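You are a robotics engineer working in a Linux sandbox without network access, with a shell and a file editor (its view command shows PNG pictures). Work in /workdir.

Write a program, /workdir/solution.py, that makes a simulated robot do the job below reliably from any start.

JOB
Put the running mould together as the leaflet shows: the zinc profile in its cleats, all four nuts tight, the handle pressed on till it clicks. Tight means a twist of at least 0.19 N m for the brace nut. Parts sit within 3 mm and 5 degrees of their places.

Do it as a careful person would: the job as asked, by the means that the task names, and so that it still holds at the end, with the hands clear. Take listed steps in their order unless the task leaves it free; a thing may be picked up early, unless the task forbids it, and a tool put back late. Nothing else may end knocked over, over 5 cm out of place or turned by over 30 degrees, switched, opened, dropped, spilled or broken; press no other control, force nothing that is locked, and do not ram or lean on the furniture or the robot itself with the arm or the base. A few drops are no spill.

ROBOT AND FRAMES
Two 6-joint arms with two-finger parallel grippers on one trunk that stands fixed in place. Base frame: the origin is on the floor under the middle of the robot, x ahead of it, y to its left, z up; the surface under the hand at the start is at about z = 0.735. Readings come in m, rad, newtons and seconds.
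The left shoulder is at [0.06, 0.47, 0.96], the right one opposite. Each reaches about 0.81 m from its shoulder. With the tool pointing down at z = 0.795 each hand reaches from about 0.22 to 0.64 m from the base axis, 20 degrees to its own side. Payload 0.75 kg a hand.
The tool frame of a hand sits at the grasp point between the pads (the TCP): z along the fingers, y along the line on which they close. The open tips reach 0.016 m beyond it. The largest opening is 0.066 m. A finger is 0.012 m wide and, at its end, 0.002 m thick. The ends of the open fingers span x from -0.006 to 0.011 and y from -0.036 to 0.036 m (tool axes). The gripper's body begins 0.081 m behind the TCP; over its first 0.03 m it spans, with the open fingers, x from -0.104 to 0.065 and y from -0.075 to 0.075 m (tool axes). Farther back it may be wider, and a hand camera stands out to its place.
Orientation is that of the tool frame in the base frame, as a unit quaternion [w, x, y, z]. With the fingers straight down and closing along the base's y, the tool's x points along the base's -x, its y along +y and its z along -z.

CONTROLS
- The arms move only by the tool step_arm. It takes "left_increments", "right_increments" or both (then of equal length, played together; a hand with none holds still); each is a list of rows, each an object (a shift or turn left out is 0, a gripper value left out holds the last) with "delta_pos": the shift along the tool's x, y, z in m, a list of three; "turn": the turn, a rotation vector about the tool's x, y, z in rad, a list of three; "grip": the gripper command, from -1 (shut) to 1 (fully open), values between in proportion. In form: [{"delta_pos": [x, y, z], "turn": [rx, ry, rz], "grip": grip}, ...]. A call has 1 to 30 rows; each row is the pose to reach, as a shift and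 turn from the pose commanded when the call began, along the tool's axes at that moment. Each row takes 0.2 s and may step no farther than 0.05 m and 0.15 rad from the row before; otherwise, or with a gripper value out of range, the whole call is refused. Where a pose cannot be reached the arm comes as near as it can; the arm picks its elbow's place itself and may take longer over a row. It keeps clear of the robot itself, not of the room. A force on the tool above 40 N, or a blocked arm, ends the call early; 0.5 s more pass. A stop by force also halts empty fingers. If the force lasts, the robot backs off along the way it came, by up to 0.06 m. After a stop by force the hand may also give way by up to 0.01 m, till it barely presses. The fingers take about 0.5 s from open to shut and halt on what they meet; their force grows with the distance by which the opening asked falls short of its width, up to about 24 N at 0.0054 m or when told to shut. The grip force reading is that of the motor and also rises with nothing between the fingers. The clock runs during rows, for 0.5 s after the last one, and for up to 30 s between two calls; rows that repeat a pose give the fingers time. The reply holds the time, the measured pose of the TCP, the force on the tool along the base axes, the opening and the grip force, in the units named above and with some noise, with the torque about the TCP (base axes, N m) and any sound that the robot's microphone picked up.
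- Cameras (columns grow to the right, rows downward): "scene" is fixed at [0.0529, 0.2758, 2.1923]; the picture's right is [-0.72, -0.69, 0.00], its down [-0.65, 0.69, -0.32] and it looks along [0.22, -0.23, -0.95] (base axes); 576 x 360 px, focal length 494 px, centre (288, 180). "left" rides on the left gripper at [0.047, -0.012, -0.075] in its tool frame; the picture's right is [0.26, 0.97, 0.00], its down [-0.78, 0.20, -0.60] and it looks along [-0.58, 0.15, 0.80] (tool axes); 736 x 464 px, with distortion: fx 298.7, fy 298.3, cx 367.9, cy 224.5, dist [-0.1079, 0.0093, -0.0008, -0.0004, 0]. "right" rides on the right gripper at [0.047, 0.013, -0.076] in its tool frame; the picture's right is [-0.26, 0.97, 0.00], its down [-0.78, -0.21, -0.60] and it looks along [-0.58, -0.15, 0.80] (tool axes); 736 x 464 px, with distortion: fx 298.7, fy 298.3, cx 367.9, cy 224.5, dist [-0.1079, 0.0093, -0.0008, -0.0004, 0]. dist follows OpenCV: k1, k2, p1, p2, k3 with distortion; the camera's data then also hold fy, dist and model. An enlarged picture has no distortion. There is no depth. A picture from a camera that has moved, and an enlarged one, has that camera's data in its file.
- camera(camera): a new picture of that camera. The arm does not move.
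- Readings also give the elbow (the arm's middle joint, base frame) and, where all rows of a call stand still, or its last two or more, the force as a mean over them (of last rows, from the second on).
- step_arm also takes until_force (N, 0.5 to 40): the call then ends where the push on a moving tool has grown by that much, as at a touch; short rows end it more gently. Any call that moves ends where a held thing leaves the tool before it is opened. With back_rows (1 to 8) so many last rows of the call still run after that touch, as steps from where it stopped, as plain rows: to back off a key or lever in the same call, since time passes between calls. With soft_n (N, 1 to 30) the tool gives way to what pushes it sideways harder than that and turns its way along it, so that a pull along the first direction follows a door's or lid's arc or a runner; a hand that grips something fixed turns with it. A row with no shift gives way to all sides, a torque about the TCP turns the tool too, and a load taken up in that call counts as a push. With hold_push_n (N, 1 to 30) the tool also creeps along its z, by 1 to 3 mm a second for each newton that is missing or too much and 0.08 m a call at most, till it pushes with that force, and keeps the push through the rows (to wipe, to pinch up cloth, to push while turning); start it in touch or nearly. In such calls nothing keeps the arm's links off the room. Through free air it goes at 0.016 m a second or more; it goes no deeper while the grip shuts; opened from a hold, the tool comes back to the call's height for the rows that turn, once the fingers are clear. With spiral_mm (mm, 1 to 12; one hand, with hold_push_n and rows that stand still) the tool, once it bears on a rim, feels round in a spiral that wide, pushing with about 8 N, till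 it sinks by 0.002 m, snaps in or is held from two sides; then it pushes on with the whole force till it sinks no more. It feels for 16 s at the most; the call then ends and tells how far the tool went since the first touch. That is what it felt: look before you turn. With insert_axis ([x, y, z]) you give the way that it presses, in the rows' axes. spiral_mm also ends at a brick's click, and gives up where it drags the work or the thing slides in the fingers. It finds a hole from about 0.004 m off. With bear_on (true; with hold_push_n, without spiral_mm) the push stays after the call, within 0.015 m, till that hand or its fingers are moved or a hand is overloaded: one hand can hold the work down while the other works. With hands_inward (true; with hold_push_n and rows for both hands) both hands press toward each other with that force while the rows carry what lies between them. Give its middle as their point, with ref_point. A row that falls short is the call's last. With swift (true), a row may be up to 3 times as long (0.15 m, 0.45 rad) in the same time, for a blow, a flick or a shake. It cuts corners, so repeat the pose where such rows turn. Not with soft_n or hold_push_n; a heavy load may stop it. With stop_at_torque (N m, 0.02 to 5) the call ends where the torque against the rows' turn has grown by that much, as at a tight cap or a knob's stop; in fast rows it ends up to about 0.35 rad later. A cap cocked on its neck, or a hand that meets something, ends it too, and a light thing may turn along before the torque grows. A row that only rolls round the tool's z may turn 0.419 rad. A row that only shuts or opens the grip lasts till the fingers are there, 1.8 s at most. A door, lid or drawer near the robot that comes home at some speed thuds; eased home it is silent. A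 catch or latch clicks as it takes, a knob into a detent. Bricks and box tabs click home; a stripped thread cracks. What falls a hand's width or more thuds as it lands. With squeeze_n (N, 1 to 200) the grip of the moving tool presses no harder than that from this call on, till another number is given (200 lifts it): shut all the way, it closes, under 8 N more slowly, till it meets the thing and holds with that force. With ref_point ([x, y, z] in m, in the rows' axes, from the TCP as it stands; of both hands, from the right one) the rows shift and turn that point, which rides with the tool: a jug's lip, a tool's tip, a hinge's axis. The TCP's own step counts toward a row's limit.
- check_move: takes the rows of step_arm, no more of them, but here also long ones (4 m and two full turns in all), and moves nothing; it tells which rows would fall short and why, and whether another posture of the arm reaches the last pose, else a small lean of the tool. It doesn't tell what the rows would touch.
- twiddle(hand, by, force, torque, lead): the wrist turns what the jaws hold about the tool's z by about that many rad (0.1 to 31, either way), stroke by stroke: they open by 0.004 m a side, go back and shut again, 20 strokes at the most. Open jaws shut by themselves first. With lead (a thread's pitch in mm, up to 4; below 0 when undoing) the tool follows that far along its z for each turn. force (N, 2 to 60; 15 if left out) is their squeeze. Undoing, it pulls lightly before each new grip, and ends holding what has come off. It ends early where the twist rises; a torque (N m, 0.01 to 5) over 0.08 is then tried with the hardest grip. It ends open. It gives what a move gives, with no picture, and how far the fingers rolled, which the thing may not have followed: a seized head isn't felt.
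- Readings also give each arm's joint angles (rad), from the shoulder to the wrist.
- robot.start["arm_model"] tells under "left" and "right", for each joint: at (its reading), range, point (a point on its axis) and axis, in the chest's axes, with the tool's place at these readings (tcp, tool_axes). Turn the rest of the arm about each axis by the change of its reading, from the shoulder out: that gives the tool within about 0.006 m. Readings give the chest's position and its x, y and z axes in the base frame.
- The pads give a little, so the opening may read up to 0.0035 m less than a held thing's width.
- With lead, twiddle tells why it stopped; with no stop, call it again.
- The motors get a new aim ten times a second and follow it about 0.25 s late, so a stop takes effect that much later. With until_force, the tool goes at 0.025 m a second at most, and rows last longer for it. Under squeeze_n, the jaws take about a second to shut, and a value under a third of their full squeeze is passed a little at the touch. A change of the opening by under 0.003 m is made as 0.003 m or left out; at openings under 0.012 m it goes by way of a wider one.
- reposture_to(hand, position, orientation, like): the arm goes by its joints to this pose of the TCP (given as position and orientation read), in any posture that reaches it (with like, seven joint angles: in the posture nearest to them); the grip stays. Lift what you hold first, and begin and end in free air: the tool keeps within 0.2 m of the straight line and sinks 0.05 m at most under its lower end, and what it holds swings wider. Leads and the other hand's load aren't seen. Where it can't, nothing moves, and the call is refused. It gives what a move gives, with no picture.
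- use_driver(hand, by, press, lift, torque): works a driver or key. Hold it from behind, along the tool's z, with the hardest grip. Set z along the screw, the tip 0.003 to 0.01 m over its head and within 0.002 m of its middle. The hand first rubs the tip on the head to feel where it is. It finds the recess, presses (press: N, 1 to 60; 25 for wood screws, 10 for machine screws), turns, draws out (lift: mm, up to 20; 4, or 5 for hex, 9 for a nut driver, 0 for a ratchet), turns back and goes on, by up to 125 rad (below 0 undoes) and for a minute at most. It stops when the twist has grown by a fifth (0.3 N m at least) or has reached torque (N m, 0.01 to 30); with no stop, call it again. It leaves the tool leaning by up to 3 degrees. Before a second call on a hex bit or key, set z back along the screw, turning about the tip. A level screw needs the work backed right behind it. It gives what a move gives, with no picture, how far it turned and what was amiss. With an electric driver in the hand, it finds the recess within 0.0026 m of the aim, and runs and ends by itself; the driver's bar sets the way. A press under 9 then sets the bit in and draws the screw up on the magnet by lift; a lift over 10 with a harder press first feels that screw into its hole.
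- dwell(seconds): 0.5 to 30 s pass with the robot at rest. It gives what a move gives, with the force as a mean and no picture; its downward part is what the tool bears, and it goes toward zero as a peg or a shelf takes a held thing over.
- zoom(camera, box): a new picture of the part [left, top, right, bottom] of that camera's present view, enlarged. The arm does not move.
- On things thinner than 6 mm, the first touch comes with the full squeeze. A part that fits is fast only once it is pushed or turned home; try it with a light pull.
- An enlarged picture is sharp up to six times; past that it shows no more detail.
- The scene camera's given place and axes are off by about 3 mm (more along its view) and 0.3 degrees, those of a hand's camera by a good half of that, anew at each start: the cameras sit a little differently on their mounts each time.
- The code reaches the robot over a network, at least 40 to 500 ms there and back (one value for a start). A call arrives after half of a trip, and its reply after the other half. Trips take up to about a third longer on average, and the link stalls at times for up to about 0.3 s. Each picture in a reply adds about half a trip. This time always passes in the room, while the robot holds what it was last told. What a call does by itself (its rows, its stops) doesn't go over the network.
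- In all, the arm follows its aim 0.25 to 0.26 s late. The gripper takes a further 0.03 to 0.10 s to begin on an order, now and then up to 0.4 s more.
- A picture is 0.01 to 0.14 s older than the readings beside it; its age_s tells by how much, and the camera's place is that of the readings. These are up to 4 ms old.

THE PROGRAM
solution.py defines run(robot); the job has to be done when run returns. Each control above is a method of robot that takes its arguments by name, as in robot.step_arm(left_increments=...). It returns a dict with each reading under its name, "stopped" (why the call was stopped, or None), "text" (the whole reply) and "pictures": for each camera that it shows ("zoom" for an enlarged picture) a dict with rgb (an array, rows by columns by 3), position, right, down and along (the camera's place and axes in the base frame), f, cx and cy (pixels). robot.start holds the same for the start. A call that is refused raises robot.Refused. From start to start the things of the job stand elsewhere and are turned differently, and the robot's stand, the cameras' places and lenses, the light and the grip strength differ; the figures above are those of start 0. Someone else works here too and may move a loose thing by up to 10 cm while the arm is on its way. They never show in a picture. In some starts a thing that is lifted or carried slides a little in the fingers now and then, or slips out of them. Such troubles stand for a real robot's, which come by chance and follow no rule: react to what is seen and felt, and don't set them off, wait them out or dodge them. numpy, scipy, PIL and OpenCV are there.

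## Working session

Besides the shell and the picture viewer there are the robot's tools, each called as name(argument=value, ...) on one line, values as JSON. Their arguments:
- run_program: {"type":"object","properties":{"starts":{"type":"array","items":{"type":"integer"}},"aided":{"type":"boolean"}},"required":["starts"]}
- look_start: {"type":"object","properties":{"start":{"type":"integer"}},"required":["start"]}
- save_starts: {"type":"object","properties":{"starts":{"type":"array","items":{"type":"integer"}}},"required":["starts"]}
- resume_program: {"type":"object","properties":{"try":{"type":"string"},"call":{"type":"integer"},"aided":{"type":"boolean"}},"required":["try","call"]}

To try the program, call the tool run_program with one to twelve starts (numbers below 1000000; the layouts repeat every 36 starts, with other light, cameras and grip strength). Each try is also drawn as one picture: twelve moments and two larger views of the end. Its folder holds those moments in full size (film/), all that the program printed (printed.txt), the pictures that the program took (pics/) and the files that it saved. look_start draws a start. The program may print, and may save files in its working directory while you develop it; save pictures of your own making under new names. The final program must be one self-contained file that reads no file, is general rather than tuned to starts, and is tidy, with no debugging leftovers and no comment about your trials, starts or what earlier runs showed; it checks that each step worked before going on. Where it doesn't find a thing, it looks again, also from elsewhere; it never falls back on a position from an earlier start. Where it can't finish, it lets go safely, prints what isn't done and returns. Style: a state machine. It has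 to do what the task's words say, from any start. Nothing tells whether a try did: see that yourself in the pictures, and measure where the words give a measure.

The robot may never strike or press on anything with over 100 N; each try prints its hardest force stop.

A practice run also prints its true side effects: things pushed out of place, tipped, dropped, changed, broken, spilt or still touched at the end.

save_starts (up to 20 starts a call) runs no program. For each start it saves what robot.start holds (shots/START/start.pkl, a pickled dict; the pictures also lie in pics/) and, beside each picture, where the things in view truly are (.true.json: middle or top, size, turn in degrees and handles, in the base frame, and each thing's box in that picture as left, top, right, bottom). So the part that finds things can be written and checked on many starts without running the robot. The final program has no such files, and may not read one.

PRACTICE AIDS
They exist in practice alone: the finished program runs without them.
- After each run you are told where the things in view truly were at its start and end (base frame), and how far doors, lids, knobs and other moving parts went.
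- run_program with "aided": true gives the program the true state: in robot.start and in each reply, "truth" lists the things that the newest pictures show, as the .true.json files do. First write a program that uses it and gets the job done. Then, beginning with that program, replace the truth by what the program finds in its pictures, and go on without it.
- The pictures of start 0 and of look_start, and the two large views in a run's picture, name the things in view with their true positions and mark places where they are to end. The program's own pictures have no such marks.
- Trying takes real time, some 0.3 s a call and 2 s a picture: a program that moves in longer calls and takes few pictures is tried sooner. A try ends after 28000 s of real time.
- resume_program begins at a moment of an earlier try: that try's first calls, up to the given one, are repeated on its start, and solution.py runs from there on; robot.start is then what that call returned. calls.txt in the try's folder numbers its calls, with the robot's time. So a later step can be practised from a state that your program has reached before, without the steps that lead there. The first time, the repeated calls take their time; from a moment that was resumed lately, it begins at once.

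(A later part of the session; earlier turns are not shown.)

run_program(starts=[174,144,145,146,147,150,152,155,156,168,171,172], aided=false)

```text
start 174: the program ran to its end; ended at 1676 s after 1259 calls; force stops 0; side effects: none; picture: runs/048_start174/film.png
truly, at the start (base frame, m): stock middle [0.486, -0.36, 0.797], turned -90.0 degrees; zinc profile middle [0.406, -0.335, 0.795], turned -90.0 degrees; pillar middle [0.563, 0.24, 0.774], turned -155.0 degrees; long brace middle [0.495, 0.26, 0.757], turned -89.0 degrees; pillar middle [0.317, -0.099, 0.774], turned 166.0 degrees; short brace middle [0.435, 0.26, 0.757], turned -92.0 degrees; brace nut middle [0.345, 0.365, 0.752], turned 148.0 degrees; brace nut middle [0.333, 0.419, 0.745], turned 114.0 degrees; brace nut middle [0.35, -0.387, 0.752], turned -27.0 degrees; brace nut middle [0.211, -0.3, 0.747], turned 113.0 degrees; red handle middle [0.296, -0.188, 0.758], turned 113.0 degrees; slipper middle [0.395, 0.03, 0.797], turned -90.0 degrees; running mould work board middle [0.4, -0.04, 0.749], turned -90.0 degrees; leaflet middle [0.714, -0.11, 0.868], turned -91.0 degrees
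truly, at the end (base frame, m): stock middle [0.312, 0.013, 0.797], turned -97.0 degrees; zinc profile middle [0.302, -0.016, 0.8], turned -97.0 degrees; pillar middle [0.225, 0.093, 0.799], turned -152.0 degrees; long brace middle [0.266, 0.009, 0.834], turned 115.0 degrees; pillar middle [0.423, 0.071, 0.799], turned -74.0 degrees; short brace middle [0.367, 0.027, 0.834], turned -142.0 degrees; brace nut middle [0.423, 0.07, 0.847], turned -167.0 degrees; brace nut middle [0.225, 0.094, 0.847], turned 114.0 degrees; brace nut middle [0.313, -0.017, 0.847], turned 57.0 degrees; brace nut middle [0.306, -0.074, 0.847], turned -28.0 degrees; red handle middle [0.325, 0.087, 0.85], turned 147.0 degrees
The running mould is together.

start 144: the program ran to its end; ended at 2667 s after 1449 calls; force stops 0; side effects: none; picture: runs/048_start144/film.png
truly, at the start (base frame, m): stock middle [0.486, -0.36, 0.797], turned -90.0 degrees; zinc profile middle [0.406, -0.335, 0.795], turned -90.0 degrees; pillar middle [0.566, 0.154, 0.774], turned 8.0 degrees; long brace middle [0.495, 0.26, 0.757], turned -89.0 degrees; pillar middle [0.286, 0.266, 0.774], turned -19.0 degrees; short brace middle [0.435, 0.26, 0.757], turned -92.0 degrees; brace nut middle [0.335, 0.403, 0.752], turned 45.0 degrees; brace nut middle [0.435, 0.391, 0.752], turned -119.0 degrees; brace nut middle [0.491, -0.201, 0.752], turned -119.0 degrees; brace nut middle [0.231, -0.48, 0.752], turned 125.0 degrees; red handle middle [0.358, -0.35, 0.758], turned 2.0 degrees; slipper middle [0.395, 0.03, 0.797], turned -90.0 degrees; running mould work board middle [0.4, -0.04, 0.749], turned -90.0 degrees
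truly, at the end (base frame, m): stock middle [0.336, -0.01, 0.797], turned -91.0 degrees; zinc profile middle [0.329, -0.039, 0.8], turned -91.0 degrees; pillar middle [0.242, 0.062, 0.799], turned 15.0 degrees; long brace middle [0.291, -0.018, 0.834], turned -59.0 degrees; pillar middle [0.442, 0.059, 0.799], turned -157.0 degrees; short brace middle [0.39, 0.009, 0.834], turned -136.0 degrees; brace nut middle [0.442, 0.058, 0.847], turned 87.0 degrees; brace nut middle [0.242, 0.063, 0.847], turned -151.0 degrees; brace nut middle [0.34, -0.04, 0.847], turned -33.0 degrees; brace nut middle [0.339, -0.098, 0.847], turned -111.0 degrees; red handle middle [0.342, 0.065, 0.85], turned 120.0 degrees
Setback in pick: the fingers did not get hold of the nut
Setback in pick: the fingers did not get hold of the nut
Setback in pick: the fingers did not get hold of the nut
Setback in pick: the fingers did not get hold of the nut
The running mould is together.

start 145: the program ran to its end; ended at 1939 s after 1366 calls; force stops 0; side effects: none; picture: runs/048_start145/film.png
truly, at the start (base frame, m): stock middle [0.486, -0.36, 0.797], turned -90.0 degrees; zinc profile middle [0.406, -0.335, 0.795], turned -90.0 degrees; pillar middle [0.551, 0.276, 0.774], turned -49.0 degrees; long brace middle [0.495, 0.26, 0.757], turned -89.0 degrees; pillar middle [0.351, 0.357, 0.774], turned -117.0 degrees; short brace middle [0.435, 0.26, 0.757], turned -92.0 degrees; brace nut middle [0.55, 0.151, 0.752], turned -117.0 degrees; brace nut middle [0.241, 0.24, 0.752], turned -131.0 degrees; brace nut middle [0.381, -0.177, 0.752], turned 117.0 degrees; brace nut middle [0.244, -0.22, 0.752], turned -131.0 degrees; red handle middle [0.429, -0.228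, 0.758], turned 103.0 degrees; slipper middle [0.395, 0.03, 0.797], turned -90.0 degrees; running mould work board middle [0.4, -0.04, 0.749], turned -90.0 degrees
truly, at the end (base frame, m): stock middle [0.332, 0.019, 0.797], turned -93.0 degrees; zinc profile middle [0.323, -0.01, 0.8], turned -93.0 degrees; pillar middle [0.24, 0.095, 0.799], turned -8.0 degrees; long brace middle [0.286, 0.012, 0.834], turned 119.0 degrees; pillar middle [0.44, 0.082, 0.799], turned 106.0 degrees; short brace middle [0.386, 0.035, 0.834], turned -138.0 degrees; brace nut middle [0.24, 0.095, 0.847], turned -99.0 degrees; brace nut middle [0.439, 0.083, 0.847], turned -94.0 degrees; brace nut middle [0.334, -0.011, 0.847], turned 104.0 degrees; brace nut middle [0.331, -0.069, 0.847], turned -166.0 degrees; red handle middle [0.34, 0.094, 0.85], turned 135.0 degrees
Setback in press: the handle is not pressed home
Setback in press: the handle is not pressed home
The running mould is together.

start 146: the program ran to its end; ended at 1792 s after 1359 calls; force stops 0; side effects: none; picture: runs/048_start146/film.png
truly, at the start (base frame, m): stock middle [0.486, -0.21, 0.797], turned -90.0 degrees; zinc profile middle [0.406, -0.185, 0.795], turned -90.0 degrees; pillar middle [0.288, 0.243, 0.774], turned -34.0 degrees; long brace middle [0.495, 0.41, 0.757], turned -89.0 degrees; pillar middle [0.545, 0.383, 0.774], turned -79.0 degrees; short brace middle [0.435, 0.41, 0.757], turned -92.0 degrees; brace nut middle [0.233, 0.231, 0.752], turned 64.0 degrees; brace nut middle [0.261, 0.086, 0.752], turned 92.0 degrees; brace nut middle [0.316, -0.096, 0.752], turned 157.0 degrees; brace nut middle [0.324, -0.018, 0.752], turned 96.0 degrees; red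 handle middle [0.404, -0.055, 0.758], turned 170.0 degrees; slipper middle [0.395, 0.18, 0.797], turned -90.0 degrees; running mould work board middle [0.4, 0.11, 0.749], turned -90.0 degrees; leaflet middle [0.714, 0.167, 0.868], turned -96.0 degrees
truly, at the end (base frame, m): stock middle [0.32, 0.002, 0.797], turned -94.0 degrees; zinc profile middle [0.311, -0.027, 0.8], turned -94.0 degrees; pillar middle [0.229, 0.078, 0.799], turned -36.0 degrees; long brace middle [0.273, -0.005, 0.834], turned -62.0 degrees; pillar middle [0.428, 0.065, 0.799], turned -165.0 degrees; short brace middle [0.375, 0.018, 0.834], turned 40.0 degrees; brace nut middle [0.318, -0.086, 0.847], turned 157.0 degrees; brace nut middle [0.429, 0.065, 0.847], turned -125.0 degrees; brace nut middle [0.322, -0.028, 0.847], turned 147.0 degrees; brace nut middle [0.229, 0.079, 0.847], turned 66.0 degrees; red handle middle [0.329, 0.077, 0.85], turned 89.0 degrees
Setback in pick: the zinc has moved
The running mould is together.

start 147: the program ran to its end; ended at 1765 s after 1347 calls; force stops 0; side effects: none; picture: runs/048_start147/film.png
truly, at the start (base frame, m): stock middle [0.536, -0.21, 0.797], turned -90.0 degrees; zinc profile middle [0.456, -0.185, 0.795], turned -90.0 degrees; pillar middle [0.354, 0.37, 0.774], turned 66.0 degrees; long brace middle [0.545, 0.41, 0.757], turned -89.0 degrees; pillar middle [0.583, 0.299, 0.774], turned -14.0 degrees; short brace middle [0.485, 0.41, 0.757], turned -92.0 degrees; brace nut middle [0.26, 0.406, 0.746], turned -86.0 degrees; brace nut middle [0.425, 0.341, 0.752], turned 102.0 degrees; brace nut middle [0.402, -0.253, 0.752], turned -152.0 degrees; brace nut middle [0.516, 0.006, 0.752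], turned -11.0 degrees; red handle middle [0.364, -0.204, 0.758], turned 170.0 degrees; running mould work board middle [0.45, 0.11, 0.749], turned -90.0 degrees; slipper middle [0.445, 0.18, 0.797], turned -90.0 degrees
truly, at the end (base frame, m): stock middle [0.35, 0.024, 0.797], turned -93.0 degrees; zinc profile middle [0.342, -0.005, 0.8], turned -93.0 degrees; pillar middle [0.457, 0.087, 0.799], turned -115.0 degrees; long brace middle [0.304, 0.017, 0.834], turned -61.0 degrees; pillar middle [0.258, 0.1, 0.799], turned -8.0 degrees; short brace middle [0.404, 0.041, 0.834], turned -138.0 degrees; brace nut middle [0.349, -0.064, 0.847], turned 54.0 degrees; brace nut middle [0.258, 0.1, 0.847], turned -46.0 degrees; brace nut middle [0.352, -0.006, 0.847], turned -79.0 degrees; brace nut middle [0.457, 0.088, 0.847], turned -137.0 degrees; red handle middle [0.358, 0.099, 0.85], turned 142.0 degrees
The running mould is together.

start 150: the program ran to its end; ended at 1805 s after 1390 calls; force stops 0; side effects: none; picture: runs/048_start150/film.png
truly, at the start (base frame, m): stock middle [0.436, -0.31, 0.797], turned -90.0 degrees; zinc profile middle [0.356, -0.285, 0.795], turned -90.0 degrees; pillar middle [0.306, 0.178, 0.774], turned 154.0 degrees; long brace middle [0.445, 0.31, 0.757], turned -89.0 degrees; pillar middle [0.328, 0.273, 0.774], turned 103.0 degrees; short brace middle [0.385, 0.31, 0.757], turned -92.0 degrees; brace nut middle [0.487, 0.277, 0.752], turned -16.0 degrees; brace nut middle [0.246, 0.282, 0.752], turned 71.0 degrees; brace nut middle [0.384, -0.124, 0.752], turned -58.0 degrees; brace nut middle [0.497, -0.352, 0.752], turned 81.0 degrees; red handle middle [0.301, -0.2, 0.758], turned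 -174.0 degrees; slipper middle [0.345, 0.08, 0.797], turned -90.0 degrees; running mould work board middle [0.35, 0.01, 0.749], turned -90.0 degrees; leaflet middle [0.701, 0.02, 0.868], turned -82.0 degrees
truly, at the end (base frame, m): stock middle [0.321, 0.009, 0.797], turned -90.0 degrees; zinc profile middle [0.315, -0.021, 0.8], turned -90.0 degrees; pillar middle [0.226, 0.08, 0.799], turned 141.0 degrees; long brace middle [0.275, 0.001, 0.834], turned -59.0 degrees; pillar middle [0.426, 0.077, 0.799], turned -71.0 degrees; short brace middle [0.375, 0.028, 0.834], turned 44.0 degrees; brace nut middle [0.226, 0.081, 0.847], turned -34.0 degrees; brace nut middle [0.426, 0.078, 0.847], turned 117.0 degrees; brace nut middle [0.325, -0.079, 0.847], turned -104.0 degrees; brace nut middle [0.325, -0.021, 0.847], turned -156.0 degrees; red handle middle [0.326, 0.084, 0.85], turned 94.0 degrees
Setback in pick: the nut is not where it was
The running mould is together.

start 152: the program ran to its end; ended at 1791 s after 1307 calls; force stops 0; side effects: none; picture: runs/048_start152/film.png
truly, at the start (base frame, m): stock middle [0.486, -0.36, 0.797], turned -90.0 degrees; zinc profile middle [0.406, -0.335, 0.795], turned -90.0 degrees; pillar middle [0.229, 0.331, 0.774], turned -166.0 degrees; long brace middle [0.495, 0.26, 0.757], turned -89.0 degrees; pillar middle [0.623, 0.205, 0.745], turned 87.0 degrees; short brace middle [0.435, 0.26, 0.757], turned -92.0 degrees; brace nut middle [0.52, 0.105, 0.752], turned 162.0 degrees; brace nut middle [0.353, 0.385, 0.752], turned -63.0 degrees; brace nut middle [0.368, -0.224, 0.752], turned -46.0 degrees; brace nut middle [0.27, -0.181, 0.752], turned 18.0 degrees; red handle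 middle [0.449, -0.172, 0.758], turned 20.0 degrees; slipper middle [0.395, 0.03, 0.797], turned -90.0 degrees; running mould work board middle [0.4, -0.04, 0.749], turned -90.0 degrees
truly, at the end (base frame, m): stock middle [0.311, 0.016, 0.797], turned -95.0 degrees; zinc profile middle [0.302, -0.013, 0.8], turned -95.0 degrees; pillar middle [0.422, 0.074, 0.799], turned 102.0 degrees; long brace middle [0.265, 0.011, 0.834], turned -64.0 degrees; pillar middle [0.223, 0.095, 0.799], turned -140.0 degrees; short brace middle [0.367, 0.03, 0.834], turned -141.0 degrees; brace nut middle [0.307, -0.072, 0.847], turned 152.0 degrees; brace nut middle [0.421, 0.075, 0.847], turned -1.0 degrees; brace nut middle [0.222, 0.096, 0.847], turned -60.0 degrees; brace nut middle [0.313, -0.014, 0.847], turned -89.0 degrees; red handle middle [0.322, 0.09, 0.85], turned 119.0 degrees
The running mould is together.

start 155: the program ran to its end; ended at 1876 s after 1311 calls; force stops 0; side effects: none; picture: runs/048_start155/film.png
truly, at the start (base frame, m): stock middle [0.536, -0.41, 0.797], turned -90.0 degrees; zinc profile middle [0.456, -0.385, 0.795], turned -90.0 degrees; pillar middle [0.355, 0.355, 0.774], turned 90.0 degrees; long brace middle [0.545, 0.21, 0.757], turned -89.0 degrees; pillar middle [0.475, 0.096, 0.774], turned -161.0 degrees; short brace middle [0.485, 0.21, 0.757], turned -92.0 degrees; brace nut middle [0.488, 0.341, 0.752], turned 8.0 degrees; brace nut middle [0.297, -0.104, 0.752], turned 80.0 degrees; brace nut middle [0.34, -0.293, 0.752], turned -167.0 degrees; brace nut middle [0.458, -0.147, 0.752], turned 74.0 degrees; red handle middle [0.546, -0.252, 0.758], turned -17.0 degrees; running mould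 work board middle [0.45, -0.09, 0.749], turned -90.0 degrees; slipper middle [0.445, -0.02, 0.797], turned -90.0 degrees; leaflet middle [0.753, -0.202, 0.868], turned -91.0 degrees
truly, at the end (base frame, m): stock middle [0.359, 0.029, 0.797], turned -94.0 degrees; zinc profile middle [0.35, -0.001, 0.8], turned -94.0 degrees; pillar middle [0.269, 0.105, 0.799], turned 94.0 degrees; long brace middle [0.313, 0.022, 0.834], turned 118.0 degrees; pillar middle [0.468, 0.092, 0.799], turned 59.0 degrees; short brace middle [0.414, 0.044, 0.834], turned 42.0 degrees; brace nut middle [0.468, 0.091, 0.847], turned 69.0 degrees; brace nut middle [0.361, -0.001, 0.847], turned 131.0 degrees; brace nut middle [0.269, 0.105, 0.847], turned 122.0 degrees; brace nut middle [0.357, -0.059, 0.847], turned -68.0 degrees; red handle middle [0.368, 0.103, 0.85], turned 147.0 degrees
The running mould is together.

start 156: the program ran to its end; ended at 2077 s after 1454 calls; force stops 0; side effects: none; picture: runs/048_start156/film.png
truly, at the start (base frame, m): stock middle [0.586, -0.26, 0.797], turned -90.0 degrees; zinc profile middle [0.506, -0.235, 0.795], turned -90.0 degrees; pillar middle [0.387, 0.193, 0.774], turned 167.0 degrees; long brace middle [0.595, 0.36, 0.757], turned -89.0 degrees; pillar middle [0.412, 0.431, 0.774], turned -76.0 degrees; short brace middle [0.535, 0.36, 0.757], turned -92.0 degrees; brace nut middle [0.462, 0.502, 0.752], turned 40.0 degrees; brace nut middle [0.368, 0.068, 0.752], turned -170.0 degrees; brace nut middle [0.463, -0.159, 0.752], turned 63.0 degrees; brace nut middle [0.649, -0.287, 0.752], turned 178.0 degrees; red handle middle [0.449, -0.073, 0.758], turned -16.0 degrees; slipper middle [0.495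, 0.13, 0.797], turned -90.0 degrees; running mould work board middle [0.5, 0.06, 0.749], turned -90.0 degrees
truly, at the end (base frame, m): stock middle [0.414, -0.017, 0.797], turned -90.0 degrees; zinc profile middle [0.408, -0.047, 0.8], turned -90.0 degrees; pillar middle [0.518, 0.052, 0.799], turned -96.0 degrees; long brace middle [0.368, -0.027, 0.834], turned -58.0 degrees; pillar middle [0.319, 0.053, 0.799], turned 170.0 degrees; short brace middle [0.468, 0.002, 0.834], turned -135.0 degrees; brace nut middle [0.318, 0.053, 0.847], turned 11.0 degrees; brace nut middle [0.518, 0.052, 0.847], turned -147.0 degrees; brace nut middle [0.418, -0.047, 0.847], turned 47.0 degrees; brace nut middle [0.418, -0.105, 0.847], turned 146.0 degrees; red handle middle [0.418, 0.058, 0.85], turned -165.0 degrees
Setback in pick: the nut is not where it was
The running mould is together.

start 168: the program ran to its end; ended at 1908 s after 1465 calls; force stops 0; side effects: none; picture: runs/048_start168/film.png
truly, at the start (base frame, m): stock middle [0.436, -0.31, 0.797], turned -90.0 degrees; zinc profile middle [0.356, -0.285, 0.795], turned -90.0 degrees; pillar middle [0.309, 0.459, 0.774], turned -72.0 degrees; long brace middle [0.445, 0.31, 0.757], turned -89.0 degrees; pillar middle [0.496, 0.311, 0.774], turned -131.0 degrees; short brace middle [0.385, 0.31, 0.757], turned -92.0 degrees; brace nut middle [0.238, 0.188, 0.752], turned 126.0 degrees; brace nut middle [0.324, 0.177, 0.752], turned 117.0 degrees; brace nut middle [0.31, -0.308, 0.752], turned -35.0 degrees; brace nut middle [0.2, -0.224, 0.752], turned -57.0 degrees; red handle middle [0.314, -0.153, 0.758], turned -134.0 degrees; slipper middle [0.345, 0.08, 0.797],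 turned -90.0 degrees; running mould work board middle [0.35, 0.01, 0.749], turned -90.0 degrees; leaflet middle [0.708, 0.098, 0.868], turned -93.0 degrees
truly, at the end (base frame, m): stock middle [0.319, 0.009, 0.797], turned -91.0 degrees; zinc profile middle [0.312, -0.021, 0.8], turned -91.0 degrees; pillar middle [0.423, 0.076, 0.799], turned 108.0 degrees; long brace middle [0.273, 0.0, 0.834], turned -59.0 degrees; pillar middle [0.225, 0.08, 0.799], turned -159.0 degrees; short brace middle [0.372, 0.028, 0.834], turned -136.0 degrees; brace nut middle [0.424, 0.077, 0.847], turned -138.0 degrees; brace nut middle [0.224, 0.08, 0.847], turned 103.0 degrees; brace nut middle [0.322, -0.021, 0.847], turned -107.0 degrees; brace nut middle [0.321, -0.079, 0.847], turned 147.0 degrees; red handle middle [0.325, 0.084, 0.85], turned 131.0 degrees
Setback in pick: the nut slipped out of the fingers
Setback in pick: the fingers did not get hold of the nut
Setback in pick: the handle is not where it was
The running mould is together.

start 171: the program ran to its end; ended at 1886 s after 1393 calls; force stops 0; side effects: none; picture: runs/048_start171/film.png
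truly, at the start (base frame, m): stock middle [0.486, -0.41, 0.797], turned -90.0 degrees; zinc profile middle [0.406, -0.385, 0.795], turned -90.0 degrees; pillar middle [0.54, 0.255, 0.774], turned -60.0 degrees; long brace middle [0.495, 0.21, 0.757], turned -89.0 degrees; pillar middle [0.269, 0.13, 0.774], turned 177.0 degrees; short brace middle [0.435, 0.21, 0.757], turned -92.0 degrees; brace nut middle [0.306, 0.351, 0.752], turned 32.0 degrees; brace nut middle [0.294, -0.094, 0.752], turned -162.0 degrees; brace nut middle [0.29, -0.419, 0.752], turned 39.0 degrees; brace nut middle [0.392, -0.166, 0.752], turned 31.0 degrees; red handle middle [0.343, -0.266, 0.758], turned 159.0 degrees; slipper middle [0.395, -0.02, 0.797], turned -90.0 degrees; running mould work board middle [0.4, -0.09, 0.749], turned -90.0 degrees
truly, at the end (base frame, m): stock middle [0.332, -0.005, 0.797], turned -90.0 degrees; zinc profile middle [0.325, -0.035, 0.8], turned -90.0 degrees; pillar middle [0.436, 0.064, 0.799], turned -144.0 degrees; long brace middle [0.287, -0.015, 0.834], turned -58.0 degrees; pillar middle [0.238, 0.065, 0.799], turned -41.0 degrees; short brace middle [0.386, 0.014, 0.834], turned -135.0 degrees; brace nut middle [0.437, 0.064, 0.847], turned 135.0 degrees; brace nut middle [0.336, -0.093, 0.847], turned 179.0 degrees; brace nut middle [0.237, 0.065, 0.847], turned -16.0 degrees; brace nut middle [0.336, -0.035, 0.847], turned -77.0 degrees; red handle middle [0.336, 0.07, 0.85], turned 120.0 degrees
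Setback in pick: the pillar is not where it was
Setback in press: the handle is not pressed home
Setback in press: the handle is not pressed home
The running mould is together.

start 172: the program ran to its end; ended at 1801 s after 1324 calls; force stops 0; side effects: none; picture: runs/048_start172/film.png
truly, at the start (base frame, m): stock middle [0.486, -0.21, 0.797], turned -90.0 degrees; zinc profile middle [0.406, -0.185, 0.795], turned -90.0 degrees; pillar middle [0.317, 0.306, 0.774], turned 120.0 degrees; long brace middle [0.495, 0.41, 0.757], turned -89.0 degrees; pillar middle [0.629, 0.43, 0.745], turned 90.0 degrees; short brace middle [0.435, 0.41, 0.757], turned -92.0 degrees; brace nut middle [0.251, 0.549, 0.752], turned -113.0 degrees; brace nut middle [0.248, 0.352, 0.752], turned -175.0 degrees; brace nut middle [0.31, -0.15, 0.752], turned -23.0 degrees; brace nut middle [0.222, -0.101, 0.752], turned 177.0 degrees; red handle middle [0.39, -0.042, 0.758], turned -14.0 degrees; running mould work board middle [0.4, 0.11, 0.749], turned -90.0 degrees; slipper middle [0.395, 0.18, 0.797], turned -90.0 degrees
truly, at the end (base frame, m): stock middle [0.326, 0.017, 0.797], turned -91.0 degrees; zinc profile middle [0.319, -0.014, 0.8], turned -91.0 degrees; pillar middle [0.431, 0.084, 0.799], turned -105.0 degrees; long brace middle [0.28, 0.008, 0.834], turned -59.0 degrees; pillar middle [0.232, 0.088, 0.799], turned 142.0 degrees; short brace middle [0.379, 0.035, 0.834], turned 44.0 degrees; brace nut middle [0.231, 0.088, 0.847], turned 98.0 degrees; brace nut middle [0.431, 0.084, 0.847], turned -159.0 degrees; brace nut middle [0.328, -0.072, 0.847], turned -67.0 degrees; brace nut middle [0.329, -0.014, 0.847], turned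 4.0 degrees; red handle middle [0.331, 0.091, 0.85], turned 92.0 degrees
The running mould is together.
```

```bash
cd /workdir; ls runs/048_start144 | grep -v '^o\|^cp'; for s in 174 144 145 146 147 150 152 155 156 168 171 172; do echo "--- $s"; grep -h "snug True" runs/048_start$s/log.txt | awk '{printf "turned %s firm %s w %s: ", $4,$6,$8; for(i=NF-7;i<=NF;i++) printf "%s ", $i; print ""}'; grep -h "SOUND\|pressed, clicks\|END\|CRASH\|STOPPED\|REFUSED" runs/048_start$s/log.txt | cut -c1-130 | tr '\n' '|'; echo; done
```

```text
calls.txt
film
film.png
frames.pkl
log.txt
pics
printed.txt
solution.py
--- 174
turned 38.3 firm 0.16 w 24.1: 3 6 3 7 13 28 33 37 
turned 38.2 firm 0.24 w 25.8: 2 3 6 6 18 27 35 33 
turned 38.6 firm 0.32 w 24.1: 5 5 11 15 24 24 37 41 
turned 39.4 firm 0.48 w 24.1: 29 26 26 18 8 14 39 43 
   [1243] SOUND ['heard: snap']|   pressed, clicks 1|END call 1259 t 1676 cpu 241 mem 301|
--- 144
turned 38.6 firm 0.32 w 24.3: 8 23 28 20 13 -1 37 46 
turned 39.4 firm 0.64 w 24.3: 30 24 17 13 18 30 37 49 
turned 38.6 firm 0.16 w 24.3: 1 6 2 8 13 27 34 43 
turned 39.2 firm 0.48 w 24.3: 31 25 22 18 -10 22 38 46 
   [1433] SOUND ['heard: snap']|   pressed, clicks 1|END call 1449 t 2667 cpu 370 mem 304|
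--- 145
turned 38.6 firm 0.32 w 24.3: 4 11 7 19 23 29 33 38 
turned 39.1 firm 0.48 w 24.3: 25 29 26 22 13 10 43 43 
turned 39.4 firm 0.48 w 24.3: 22 32 24 19 6 12 43 50 
turned 39.3 firm 0.48 w 24.3: 24 22 28 25 -8 13 41 40 
   pressed, clicks 0|   pressed, clicks 0|   [1350] SOUND ['heard: snap']|   pressed, clicks 1|END call 1366 t 1939 cpu 249 mem 281|
--- 146
turned 38.2 firm 0.32 w 24.1: 7 5 10 20 20 30 37 40 
turned 38.5 firm 0.40 w 24.1: 12 13 19 18 26 28 40 39 
turned 38.5 firm 0.40 w 24.1: 3 9 14 16 23 25 34 40 
turned 38.7 firm 0.32 w 25.9: 6 4 10 17 22 27 37 32 
   [1343] SOUND ['heard: snap']|   pressed, clicks 1|END call 1359 t 1792 cpu 275 mem 261|
--- 147
turned 38.6 firm 0.32 w 24.1: 7 11 10 15 23 22 34 39 
turned 39.0 firm 0.56 w 24.1: 24 29 26 22 18 8 32 41 
turned 39.4 firm 0.72 w 24.4: 26 23 19 -5 17 29 37 44 
turned 38.6 firm 0.32 w 24.1: 5 5 6 18 21 27 34 47 
   [1331] SOUND ['heard: snap']|   pressed, clicks 1|END call 1347 t 1765 cpu 275 mem 297|
--- 150
turned 38.9 firm 0.40 w 24.4: 8 11 17 24 27 29 40 46 
turned 38.8 firm 0.32 w 24.0: 10 8 9 23 27 30 36 43 
turned 39.9 firm 0.64 w 24.4: 31 24 17 17 -6 28 34 42 
turned 39.0 firm 0.48 w 24.0: 30 16 17 7 19 37 32 40 
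   [1374] SOUND ['heard: snap']|   pressed, clicks 1|END call 1390 t 1805 cpu 264 mem 275|
--- 152
turned 39.4 firm 0.88 w 25.0: 15 18 9 19 20 36 28 32 
turned 39.9 firm 0.88 w 24.5: 11 13 25 15 13 23 23 23 
turned 38.8 firm 0.32 w 24.5: 8 8 12 18 22 31 37 40 
turned 39.3 firm 0.24 w 24.5: 10 10 17 14 12 12 36 34 
   [1291] SOUND ['heard: snap']|   pressed, clicks 1|END call 1307 t 1791 cpu 244 mem 293|
--- 155
turned 39.1 firm 0.56 w 24.5: 18 20 8 15 29 29 40 35 
turned 39.3 firm 0.64 w 24.3: 24 17 14 4 18 25 39 38 
turned 38.9 firm 0.48 w 25.0: 11 20 23 27 31 33 41 42 
turned 39.2 firm 0.48 w 24.3: 19 21 21 10 -1 31 37 46 
   [1295] SOUND ['heard: snap']|   pressed, clicks 1|END call 1311 t 1876 cpu 250 mem 260|
--- 156
turned 39.1 firm 0.40 w 24.3: 18 27 24 19 13 2 36 37 
turned 38.9 firm 0.24 w 24.3: 4 6 7 10 25 29 37 41 
turned 38.6 firm 0.16 w 24.3: 4 5 2 7 12 25 34 37 
turned 39.3 firm 0.56 w 24.3: 30 19 17 5 27 32 40 46 
   [1438] SOUND ['heard: snap']|   pressed, clicks 1|END call 1454 t 2077 cpu 283 mem 302|
--- 168
turned 38.6 firm 0.24 w 24.3: 6 8 -1 10 25 32 36 45 
turned 38.7 firm 0.56 w 24.1: 28 33 27 23 15 6 36 40 
turned 38.4 firm 0.32 w 25.2: 5 5 7 16 19 29 37 45 
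turned 39.3 firm 0.64 w 24.1: 19 32 30 25 17 10 33 38 
   [721] STOPPED step_arm: stopped in row 7 (left hand): the held thing left the tool; the commanded pose is now the measured one|   [1449] SOUND ['heard: snap']|   pressed, clicks 1|END call 1465 t 1908 cpu 338 mem 307|
--- 171
turned 38.6 firm 0.32 w 24.3: 4 6 8 18 21 27 37 35 
turned 39.3 firm 0.40 w 24.2: 13 30 23 20 3 14 38 38 
turned 39.3 firm 0.24 w 24.2: 10 11 24 19 9 5 39 36 
turned 38.7 firm 0.24 w 24.3: 11 7 9 13 24 28 35 45 
   pressed, clicks 0|   pressed, clicks 0|   [1377] SOUND ['heard: snap']|   pressed, clicks 1|END call 1393 t 1886 cpu 276 mem 292|
--- 172
turned 38.2 firm 0.32 w 24.5: 5 7 4 19 18 29 32 48 
turned 38.9 firm 0.56 w 24.2: 33 35 30 24 15 -3 41 41 
turned 38.7 firm 0.40 w 24.2: 6 14 11 24 22 25 32 44 
turned 39.1 firm 0.24 w 24.2: 11 -2 5 9 27 29 49 47 
   [1308] SOUND ['heard: snap']|   pressed, clicks 1|END call 1324 t 1801 cpu 257 mem 302|
```

View /workdir/runs/048_start144/film.png

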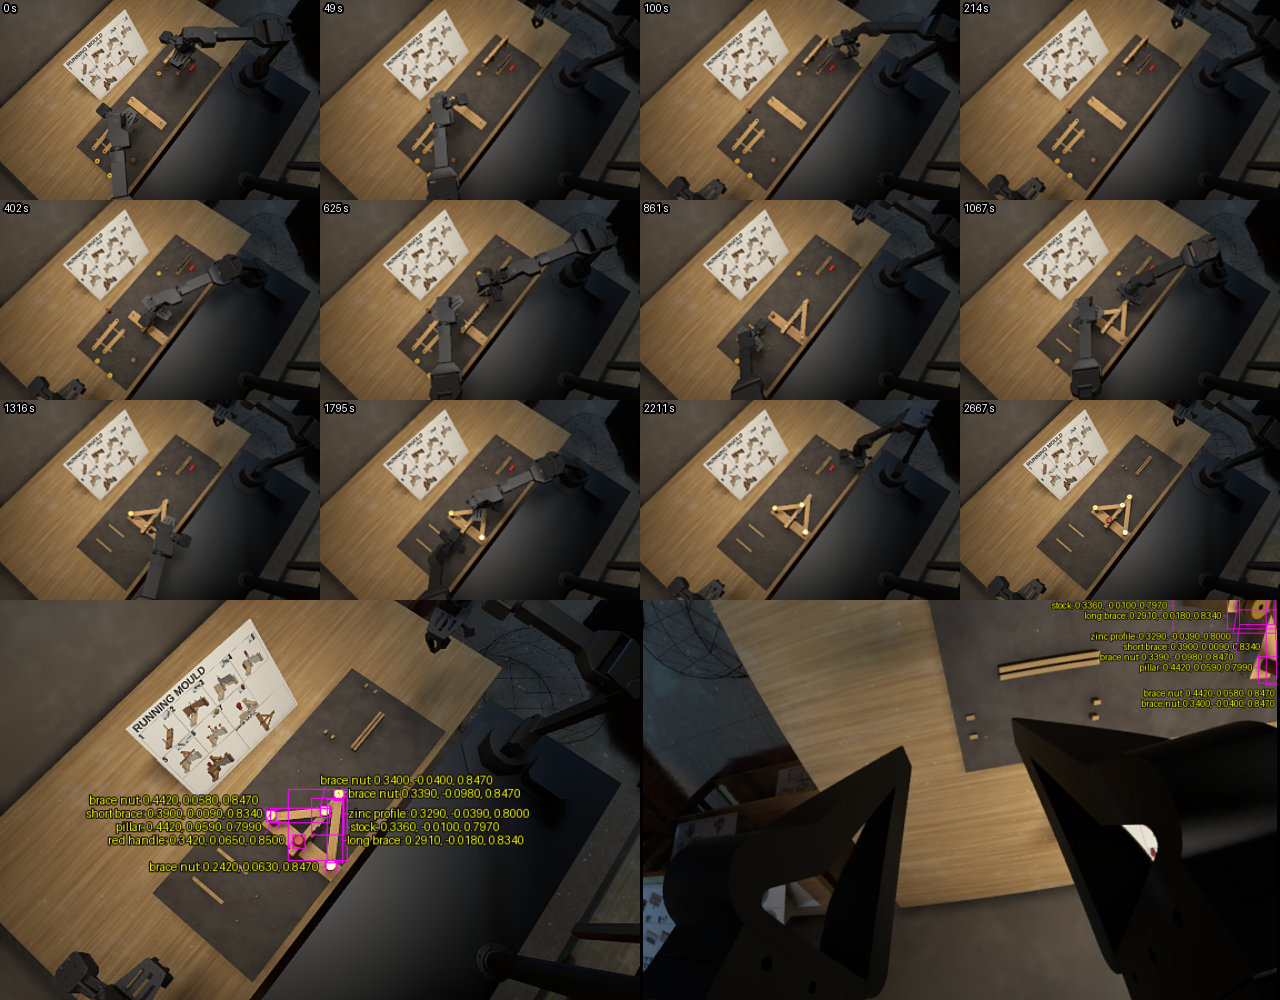

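```bash
cd /workdir && grep -n "snug" runs/048_start152/log.txt | cut -c1-200; echo; n=$(grep -n "Setback" runs/048_start144/log.txt | head -1 | cut -d: -f1); sed -n "$((n-12)),\$p" runs/048_start144/log.txt | grep -v '^    [a-mo-z]' | cut -c1-190 | head -120
```

```text
461:   snug False turned 36.3 firm 0.00 w 24.5 4 5 5 4 6
465:   snug True turned 39.4 firm 0.88 w 25.0 4 5 5 4 6 4 2 3 3 6 4 7 1 12 16 15 24 24 23 15 18 9 19 20 36 28 32
546:   snug False turned 36.3 firm 0.00 w 25.4 12 9 2 7
551:   snug True turned 39.9 firm 0.88 w 24.5 12 9 2 7 8 3 3 3 11 4 12 3 13 17 26 28 31 22 19 17 8 11 13 25 15 13 23 23 23
618:   snug False turned 36.3 firm 0.00 w 26.2 3 4 8 9
622:   snug True turned 38.8 firm 0.32 w 24.5 3 4 8 9 0 6 4 7 5 8 6 8 8 12 18 22 31 37 40
695:   snug False turned 36.3 firm 0.00 w 24.2 3 3 2 1
699:   snug True turned 39.3 firm 0.24 w 24.5 3 3 2 1 1 0 2 7 7 4 5 0 8 10 10 17 14 12 12 36 34

      pic 1046 r f298 boar:0.90 slip:0.84 long:0.99 stoc:0.87 zinc:0.77 shor:0.94 nut:0.76 nut:0.75 leaf:1.00
   nut 1046 [-0.2 -0.3  0.3] slipper [342.1  93.6 744.5] -0.4
== tick call 1048 t 1853 cpu 253
Done: a tight nut on the middle stud
== choose call 1048 t 1853 cpu 253
   PLAN fit nut by right cost 0.5 from [ 230.9 -478.7  743.8] tilt 0 to [341.4 -64.7 845.4] slants 7 8 w 37.2
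== pick call 1048 t 1853 cpu 254
      pic 1052 r f298 boar:0.83 hand:0.85 nut:0.89
      pic 1054 r f298 boar:0.76 nut:0.83 hand:0.79
   [1060] UNSETTLED close_on right 14.4 f [-1.  -0.4  2.6] lag [ -21.5 -202.5  -38.2  -26.9  167.5   30.6]
   grip 1061 w 0.0 tips [ 234.6 -479.5  785. ] f [-0.4  0.3  3.1]
   at 1061 close_on:2134 < g:2895 < pick:2138 < pick:2613
Setback in pick: the fingers did not get hold of the nut
== recover call 1061 t 1879 cpu 255
== choose call 1064 t 1886 cpu 255
== search call 1064 t 1886 cpu 255
      pic 1068 r f298 boar:0.68 slip:0.74 stoc:0.76 long:0.91 zinc:0.75 shor:0.85 nut:0.64 nut:0.67
      pic 1070 r f298 boar:0.71 hand:1.00
      pic 1072 r f298 boar:0.80 leaf:1.00 hand:0.95
      pic 1074 r f298 boar:0.88 slip:0.82 stoc:0.73 zinc:0.92
      pic 1077 r f298 boar:0.62
    nut [241.8  94.4 846.6] tilt 0
    nut [ 232.1 -479.8  752.3] tilt 0
    nut [441.9  93.1 847. ] tilt 0
    nut [341.3  -7.  847. ] tilt 0
== choose call 1078 t 1920 cpu 270
   PLAN fit nut by right cost 0.9 from [ 232.1 -479.8  744.3] tilt 0 to [341.6 -64.8 844.8] slants 7 8 w 13.0
== pick call 1078 t 1920 cpu 271
      pic 1082 r f298 boar:0.74 hand:0.81 nut:0.90
      pic 1084 r f298 boar:0.74 nut:0.85 hand:0.76
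   [1090] UNSETTLED close_on right 15.0 f [-0.2 -0.1  2.6] lag [ -17.2 -209.4  -41.   -27.5  180.7   13.8]
   grip 1091 w 0.0 tips [ 234.5 -480.8  787.5] f [-0.3 -1.2  3.2]
   at 1091 close_on:2134 < g:2895 < pick:2138 < pick:2613
Setback in pick: the fingers did not get hold of the nut
== recover call 1091 t 1960 cpu 272
== choose call 1094 t 1967 cpu 272
== search call 1094 t 1967 cpu 273
      pic 1098 r f298 boar:0.71 slip:0.80 stoc:0.73 long:0.97 zinc:0.79 shor:0.82 pill:0.88 nut:0.71 nut:0.73
      pic 1100 r f298 boar:0.74 hand:1.00
      pic 1102 r f298 boar:0.75 leaf:1.00 hand:0.97
      pic 1104 r f298 boar:0.90 slip:0.83 stoc:0.78 zinc:0.85
      pic 1107 r f298 boar:0.63
    nut [241.8  94.3 846.6] tilt 0
    nut [ 231.9 -479.9  752.3] tilt 0
    nut [441.9  93.  847. ] tilt 0
    nut [341.4  -7.1 846.9] tilt 0
== choose call 1108 t 2001 cpu 288
   PLAN fit nut by right cost 0.7 from [ 231.9 -479.9  744.3] tilt 0 to [341.6 -64.9 844.7] slants 8 7 w 13.0
== pick call 1108 t 2001 cpu 288
      pic 1111 r f298 boar:0.98 nut:0.95
      pic 1113 r f298 boar:1.00 nut:0.93
   [1119] UNSETTLED close_on right 14.1 f [-1.   1.1  2.9] lag [  13.1 -197.3  -41.3   41.2  171.8  -41.9]
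   grip 1120 w 0.0 tips [ 234.4 -480.2  784.9] f [-1.5  1.2  3. ]
   at 1120 close_on:2134 < g:2895 < pick:2138 < pick:2613
Setback in pick: the fingers did not get hold of the nut
== recover call 1120 t 2035 cpu 289
== choose call 1122 t 2040 cpu 289
== search call 1122 t 2040 cpu 289
      pic 1126 r f298 boar:0.68 slip:0.76 stoc:0.71 long:0.90 zinc:0.82 shor:0.83 nut:0.78 nut:0.70
      pic 1128 r f298 boar:0.72 hand:1.00
      pic 1130 r f298 boar:0.78 leaf:1.00 hand:0.98
      pic 1132 r f298 boar:0.89 slip:0.86 stoc:0.73 zinc:0.91 leaf:1.00
      pic 1135 r f298 boar:0.62
    nut [241.7  94.3 846.5] tilt 0
    nut [ 230.6 -480.3  752.3] tilt 0
    nut [441.9  93.  846.9] tilt 0
    nut [341.3  -7.1 846.9] tilt 0
== choose call 1136 t 2076 cpu 306
   PLAN slide stock by left cost 0.0 from [342.   93.5 744.8] tilt 0 to [341.8  59.6 744.6] slants 0 0 w 56.5
== slide call 1136 t 2076 cpu 307
      pic 1140 l f298 boar:0.98 slip:0.98 stoc:0.88 long:0.98 shor:0.87 pill:1.00 pill:1.00 nut:0.91 nut:0.95
      pic 1142 l f298 boar:1.00 slip:0.95 stoc:0.89 long:0.94 shor:0.95 pill:1.00 pill:1.00 nut:0.88 nut:0.85
   grip 1145 w 17.5 tips [340.5 118.7 809.7] f [ 0.4 -2.7  8.9]
   closed slide 1145 17.5 13.0
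      pic 1147 l f298 boar:1.00 slip:0.96 stoc:0.85 shor:0.96 long:0.93 pill:1.00 pill:1.00 nut:0.56 nut:0.77
      pic 1149 l f298 boar:1.00 slip:0.97 stoc:0.85 shor:0.95 long:0.96 pill:1.00 pill:1.00 nut:0.61 nut:0.73
== choose call 1151 t 2121 cpu 309
   PLAN fit nut by right cost 0.7 from [ 230.6 -480.3  744.3] tilt 0 to [343.6 -97.7 844.4] slants 7 8 w 13.0
== pick call 1151 t 2121 cpu 310
      pic 1155 r f298 boar:0.81 hand:0.83 nut:0.83
      pic 1157 r f298 boar:0.78 nut:0.89 hand:0.74
   [1163] UNSETTLED close_on right 13.1 f [-0.2  0.2  2.5] lag [ -19.8 -191.4  -36.2  -36.4  161.6   35.3]
   grip 1164 w 0.0 tips [ 233.3 -481.   782.9] f [-1.4 -1.   2.3]
   at 1164 close_on:2134 < g:2895 < pick:2138 < pick:2613
Setback in pick: the fingers did not get hold of the nut
== recover call 1164 t 2146 cpu 311
== choose call 1167 t 2152 cpu 311
== search call 1167 t 2152 cpu 311
      pic 1171 r f298 boar:0.70 slip:0.80 stoc:0.82 long:0.92 zinc:0.68 shor:0.80 nut:0.85 nut:0.90
      pic 1173 r f298 boar:0.75 hand:1.00
      pic 1175 r f298 boar:0.79 leaf:1.00 hand:0.95
      pic 1177 r f298 boar:0.88 slip:0.87 stoc:0.81 zinc:0.88
      pic 1180 r f298 boar:0.69
    nut [243.7  61.  846.8] tilt 0
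    nut [ 232.1 -478.7  752.8] tilt 15
    nut [443.9  60.4 846.6] tilt 0
    nut [343.6 -40.  846.6] tilt 0
== choose call 1181 t 2185 cpu 327
   PLAN fit nut by right cost 2.1 from [ 233.9 -477.7  745.1] tilt 15 to [343.9 -97.8 844.4] slants 15 30 w 13.0
== pick call 1181 t 2185 cpu 327
      pic 1184 r f298 boar:0.80 hand:0.71 nut:0.92
      pic 1186 r f298 boar:0.87 nut:0.92 hand:0.54
   grip 1189 w 26.0 tips [ 227.7 -479.8  755.8] f [-1.6 -1.2  6. ]
   closed pick 1189 43.5 26.0
      pic 1191 r f298 boar:0.88 nut:0.91
   PLAN fit nut by right cost 0.5 from [ 234.2 -477.4  793.2] tilt 6 to [343.9 -97.9 844.4] slants 17 22 w 26.0
== fit call 1191 t 2217 cpu 328
      pic 1195 l f298 boar:0.97 slip:0.95 stoc:0.79 long:0.98 shor:0.96 zinc:0.97 pill:0.98 nut:0.93 nut:0.90 leaf:1.00 nut:0.95 hand:0.92
      pic 1196 l f1599 boar:0.23 slip:0.95 stoc:0.91 long:1.00 nut:0.91 nut:0.94 hand:0.91
      pic 1197 r f298 boar:0.98 slip:0.86 stoc:0.91 long:0.94 shor:0.85 pill:1.00 nut:0.74 nut:0.82 nut:0.49 hand:0.90
   approach 1197 [-0.5  0.3 37.5] turn [ 0.1 -1.2 -0.2] q3 1.68 f [-2.3 -5.6  0.3]
      pic 1199 l f1606 boar:0.59 slip:0.94 stoc:0.91 long:0.99 shor:0.92 nut:0.92 nut:0.90 hand:0.91
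      pic 1200 r f298 boar:0.99 slip:0.90 stoc:0.85 long:1.00 shor:0.92 pill:0.97 nut:0.94 nut:0.68 nut:0.49 hand:0.89
   line_up  1200 [-0.1  0.2 19.6] turn [-0.  -0.3 -0.2] q3 1.69 f [0.1 1.4 2.7]
      pic 1205 l f1608 boar:0.65 slip:0.94 stoc:0.91 long:0.92 shor:0.91 nut:0.91 nut:0.87 hand:0.94
      pic 1206 r f298 boar:0.99 slip:0.88 stoc:0.93 long:0.94 shor:0.92 pill:0.97 nut:0.94 nut:0.50 nut:0.51 hand:0.89
   line_up  1206 [ 0.4 -0.2 14.6] turn [-0.8 -0.2  0. ] q3 1.69 f [-4.4 -6.9 -0.5]
      pic 1208 l f1613 boar:0.62 slip:0.93 stoc:0.93 long:0.90 shor:0.90 nut:0.92 nut:0.85 hand:0.93
      pic 1209 r f298 boar:0.98 slip:0.89 stoc:0.96 long:0.94 shor:0.92 pill:0.97 nut:0.92 nut:0.46 nut:0.51 hand:0.84
   enter    1209 [-0.2  1.  13. ] turn [-0.7  0.4  0.1] q3 1.68 f [-2.7 -4.1  1.9]
```

```bash
cd /workdir && for s in 145 171; do n=$(grep -n "PLAN fit handle" runs/048_start$s/log.txt | tail -1 | cut -d: -f1); sed -n "$n,\$p" runs/048_start$s/log.txt | grep -v '   pic' | cut -c1-170 | head -60; done
```

```text
   PLAN fit handle by right cost 2.4 from [ 409.8 -232.8  800.9] tilt 82 to [337.   95.7 833.3] slants 28 55 w 29.3
== fit call 1243 t 1756 cpu 221
   approach 1250 [-1.   0.8 33.4] turn [ 0.7 -0.7  0.3] q3 1.50 f [ 0.5 -0.2  0.1]
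   line_up  1253 [-0.5 -0.3 16.4] turn [ 0.1  0.1 -0.4] q3 1.49 f [-2.6 -8.2  1.3]
   line_up  1261 [ 0.1 -0.3 12.8] turn [-0.6 -0.7 -0. ] q3 1.49 f [-1.7 -7.9  1.8]
   enter    1264 [ 0.7  1.1 12. ] turn [-0.  -0.4 -0.1] q3 1.49 f [-0.2  1.2  2.3]
   enter    1267 [ 0.8  0.5 11. ] turn [-0.1 -0.3 -0.1] q3 1.49 f [-1.5 -0.1  1.7]
   enter    1270 [ 1. -0. 10.] turn [-0.2 -0.2 -0.3] q3 1.49 f [-1.5 -3.4  2.8]
   enter    1273 [-1.  -1.1  6.8] turn [-1.1  0.7 -0.4] q3 1.49 f [-2.3 -3.7  5.5]
   lower    1276 [0.3 0.1 3.5] turn [ 0.8 -1.  -0.3] q3 1.50 f [-0.3  1.5  2.1]
== check call 1278 t 1797 cpu 229
   rest True [ 0.4 -0.1  0.3] turn [ 0.4  0.  -0.4]
== choose call 1283 t 1797 cpu 231
== press call 1283 t 1797 cpu 231
   upright left None
   pressed, clicks 0
   rest True [ 0.  -0.3  0.6] turn [-0.1  0.1  0.1]
   at 1304 press:2699
Setback in press: the handle is not pressed home
== recover call 1304 t 1836 cpu 235
== choose call 1305 t 1842 cpu 235
== check call 1305 t 1842 cpu 235
   rest True [-0.  -0.3  0.7] turn [-0.1  0.2 -0.1]
== choose call 1310 t 1842 cpu 237
== press call 1310 t 1842 cpu 237
   upright left None
   pressed, clicks 0
   rest True [-0.3  0.   0.6] turn [-0.2  0.1  0.1]
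   at 1333 press:2699
Setback in press: the handle is not pressed home
== recover call 1333 t 1880 cpu 241
== choose call 1333 t 1880 cpu 241
== check call 1333 t 1880 cpu 241
   rest True [-0.3  0.2  0.6] turn [-0.1  0.2  0. ]
== choose call 1338 t 1880 cpu 243
== press call 1338 t 1880 cpu 243
   upright left None
   [1350] SOUND ['heard: snap']
   pressed, clicks 1
   rest True [-0.3 -0.2 -0.2] turn [-0.1  0.1 -0.1]
== tick call 1357 t 1913 cpu 247
Done: the handle pressed on its peg
== choose call 1357 t 1913 cpu 247
== inspect call 1357 t 1913 cpu 247
The running mould is together.
END call 1366 t 1939 cpu 249 mem 281
   PLAN fit handle by right cost 1.5 from [ 340.4 -281.4  801.7] tilt 80 to [338.4  73.  832.7] slants 35 45 w 29.3
== fit call 1259 t 1706 cpu 245
   approach 1266 [-0.8 -0.4 34.1] turn [-0.5  0.4  0.4] q3 1.40 f [1.1 3.1 3.3]
   line_up  1269 [-0.3 -0.8 18.3] turn [-0.   0.  -0.1] q3 1.42 f [0.7 1.5 1.9]
   [1275] UNSETTLED line_up right 1.7 f [-2.6 -8.6  0.5] lag [  1.2 -17.9  13.1  -2.4  -7.3  10.3]
   line_up  1277 [ 0.  -1.7 12.6] turn [-0.4  0.1 -0.3] q3 1.42 f [-2.6 -8.6  0.5]
   line_up  1285 [-0.9 -0.  13.8] turn [-0.6  0.3  0.2] q3 1.41 f [ -2.  -10.9   1. ]
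   line_up  1289 [ 0.3  0.  14.1] turn [-0.4  0.1  0. ] q3 1.41 f [-0.8 -3.2  0.2]
   enter    1292 [ 1.8 -0.6 11.9] turn [-0.2 -0.  -0.4] q3 1.41 f [-1.4 -0.6  2.3]
   enter    1295 [ 1.2 -0.9 10. ] turn [-0.6  0.2 -0.1] q3 1.41 f [ 0.  -1.3  1.6]
   enter    1298 [ 0.3 -0.3  8.3] turn [-0.6  0.1  0. ] q3 1.41 f [-0.5  0.5  2.5]
   enter    1301 [-0.2 -0.6  5. ] turn [-0.8  0.3  0.1] q3 1.41 f [-0.7 -3.6  2.9]
== check call 1303 t 1750 cpu 254
   rest True [-0.  -0.4  0.4] turn [0.2 0.1 0.3]
== choose call 1308 t 1750 cpu 257
== press call 1308 t 1750 cpu 257
   upright left None
   pressed, clicks 0
   rest True [-0.3 -0.6  0.7] turn [-0.7  0.4 -0. ]
   at 1329 press:2699
Setback in press: the handle is not pressed home
== recover call 1329 t 1787 cpu 261
== choose call 1330 t 1792 cpu 261
== check call 1330 t 1792 cpu 261
   rest True [-0.3 -0.7  0.9] turn [-0.5  0.3  0. ]
== choose call 1335 t 1792 cpu 263
== press call 1335 t 1792 cpu 263
   upright left None
   pressed, clicks 0
   rest True [-0.4 -0.3  0.8] turn [-0.6  0.3  0. ]
   at 1358 press:2699
Setback in press: the handle is not pressed home
== recover call 1358 t 1828 cpu 267
== choose call 1358 t 1828 cpu 267
== check call 1358 t 1828 cpu 267
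   rest True [-0.4 -0.3  0.8] turn [-0.5  0.2 -0.1]
== choose call 1363 t 1828 cpu 270
== press call 1363 t 1828 cpu 270
   upright left None
   [1377] SOUND ['heard: snap']
   pressed, clicks 1
   rest True [-0.2 -0.3 -0.3] turn [-0.2 -0.  -0.1]
== tick call 1384 t 1861 cpu 274
Done: the handle pressed on its peg
== choose call 1384 t 1861 cpu 274
== inspect call 1384 t 1861 cpu 274
The running mould is together.
END call 1393 t 1886 cpu 276 mem 292
```

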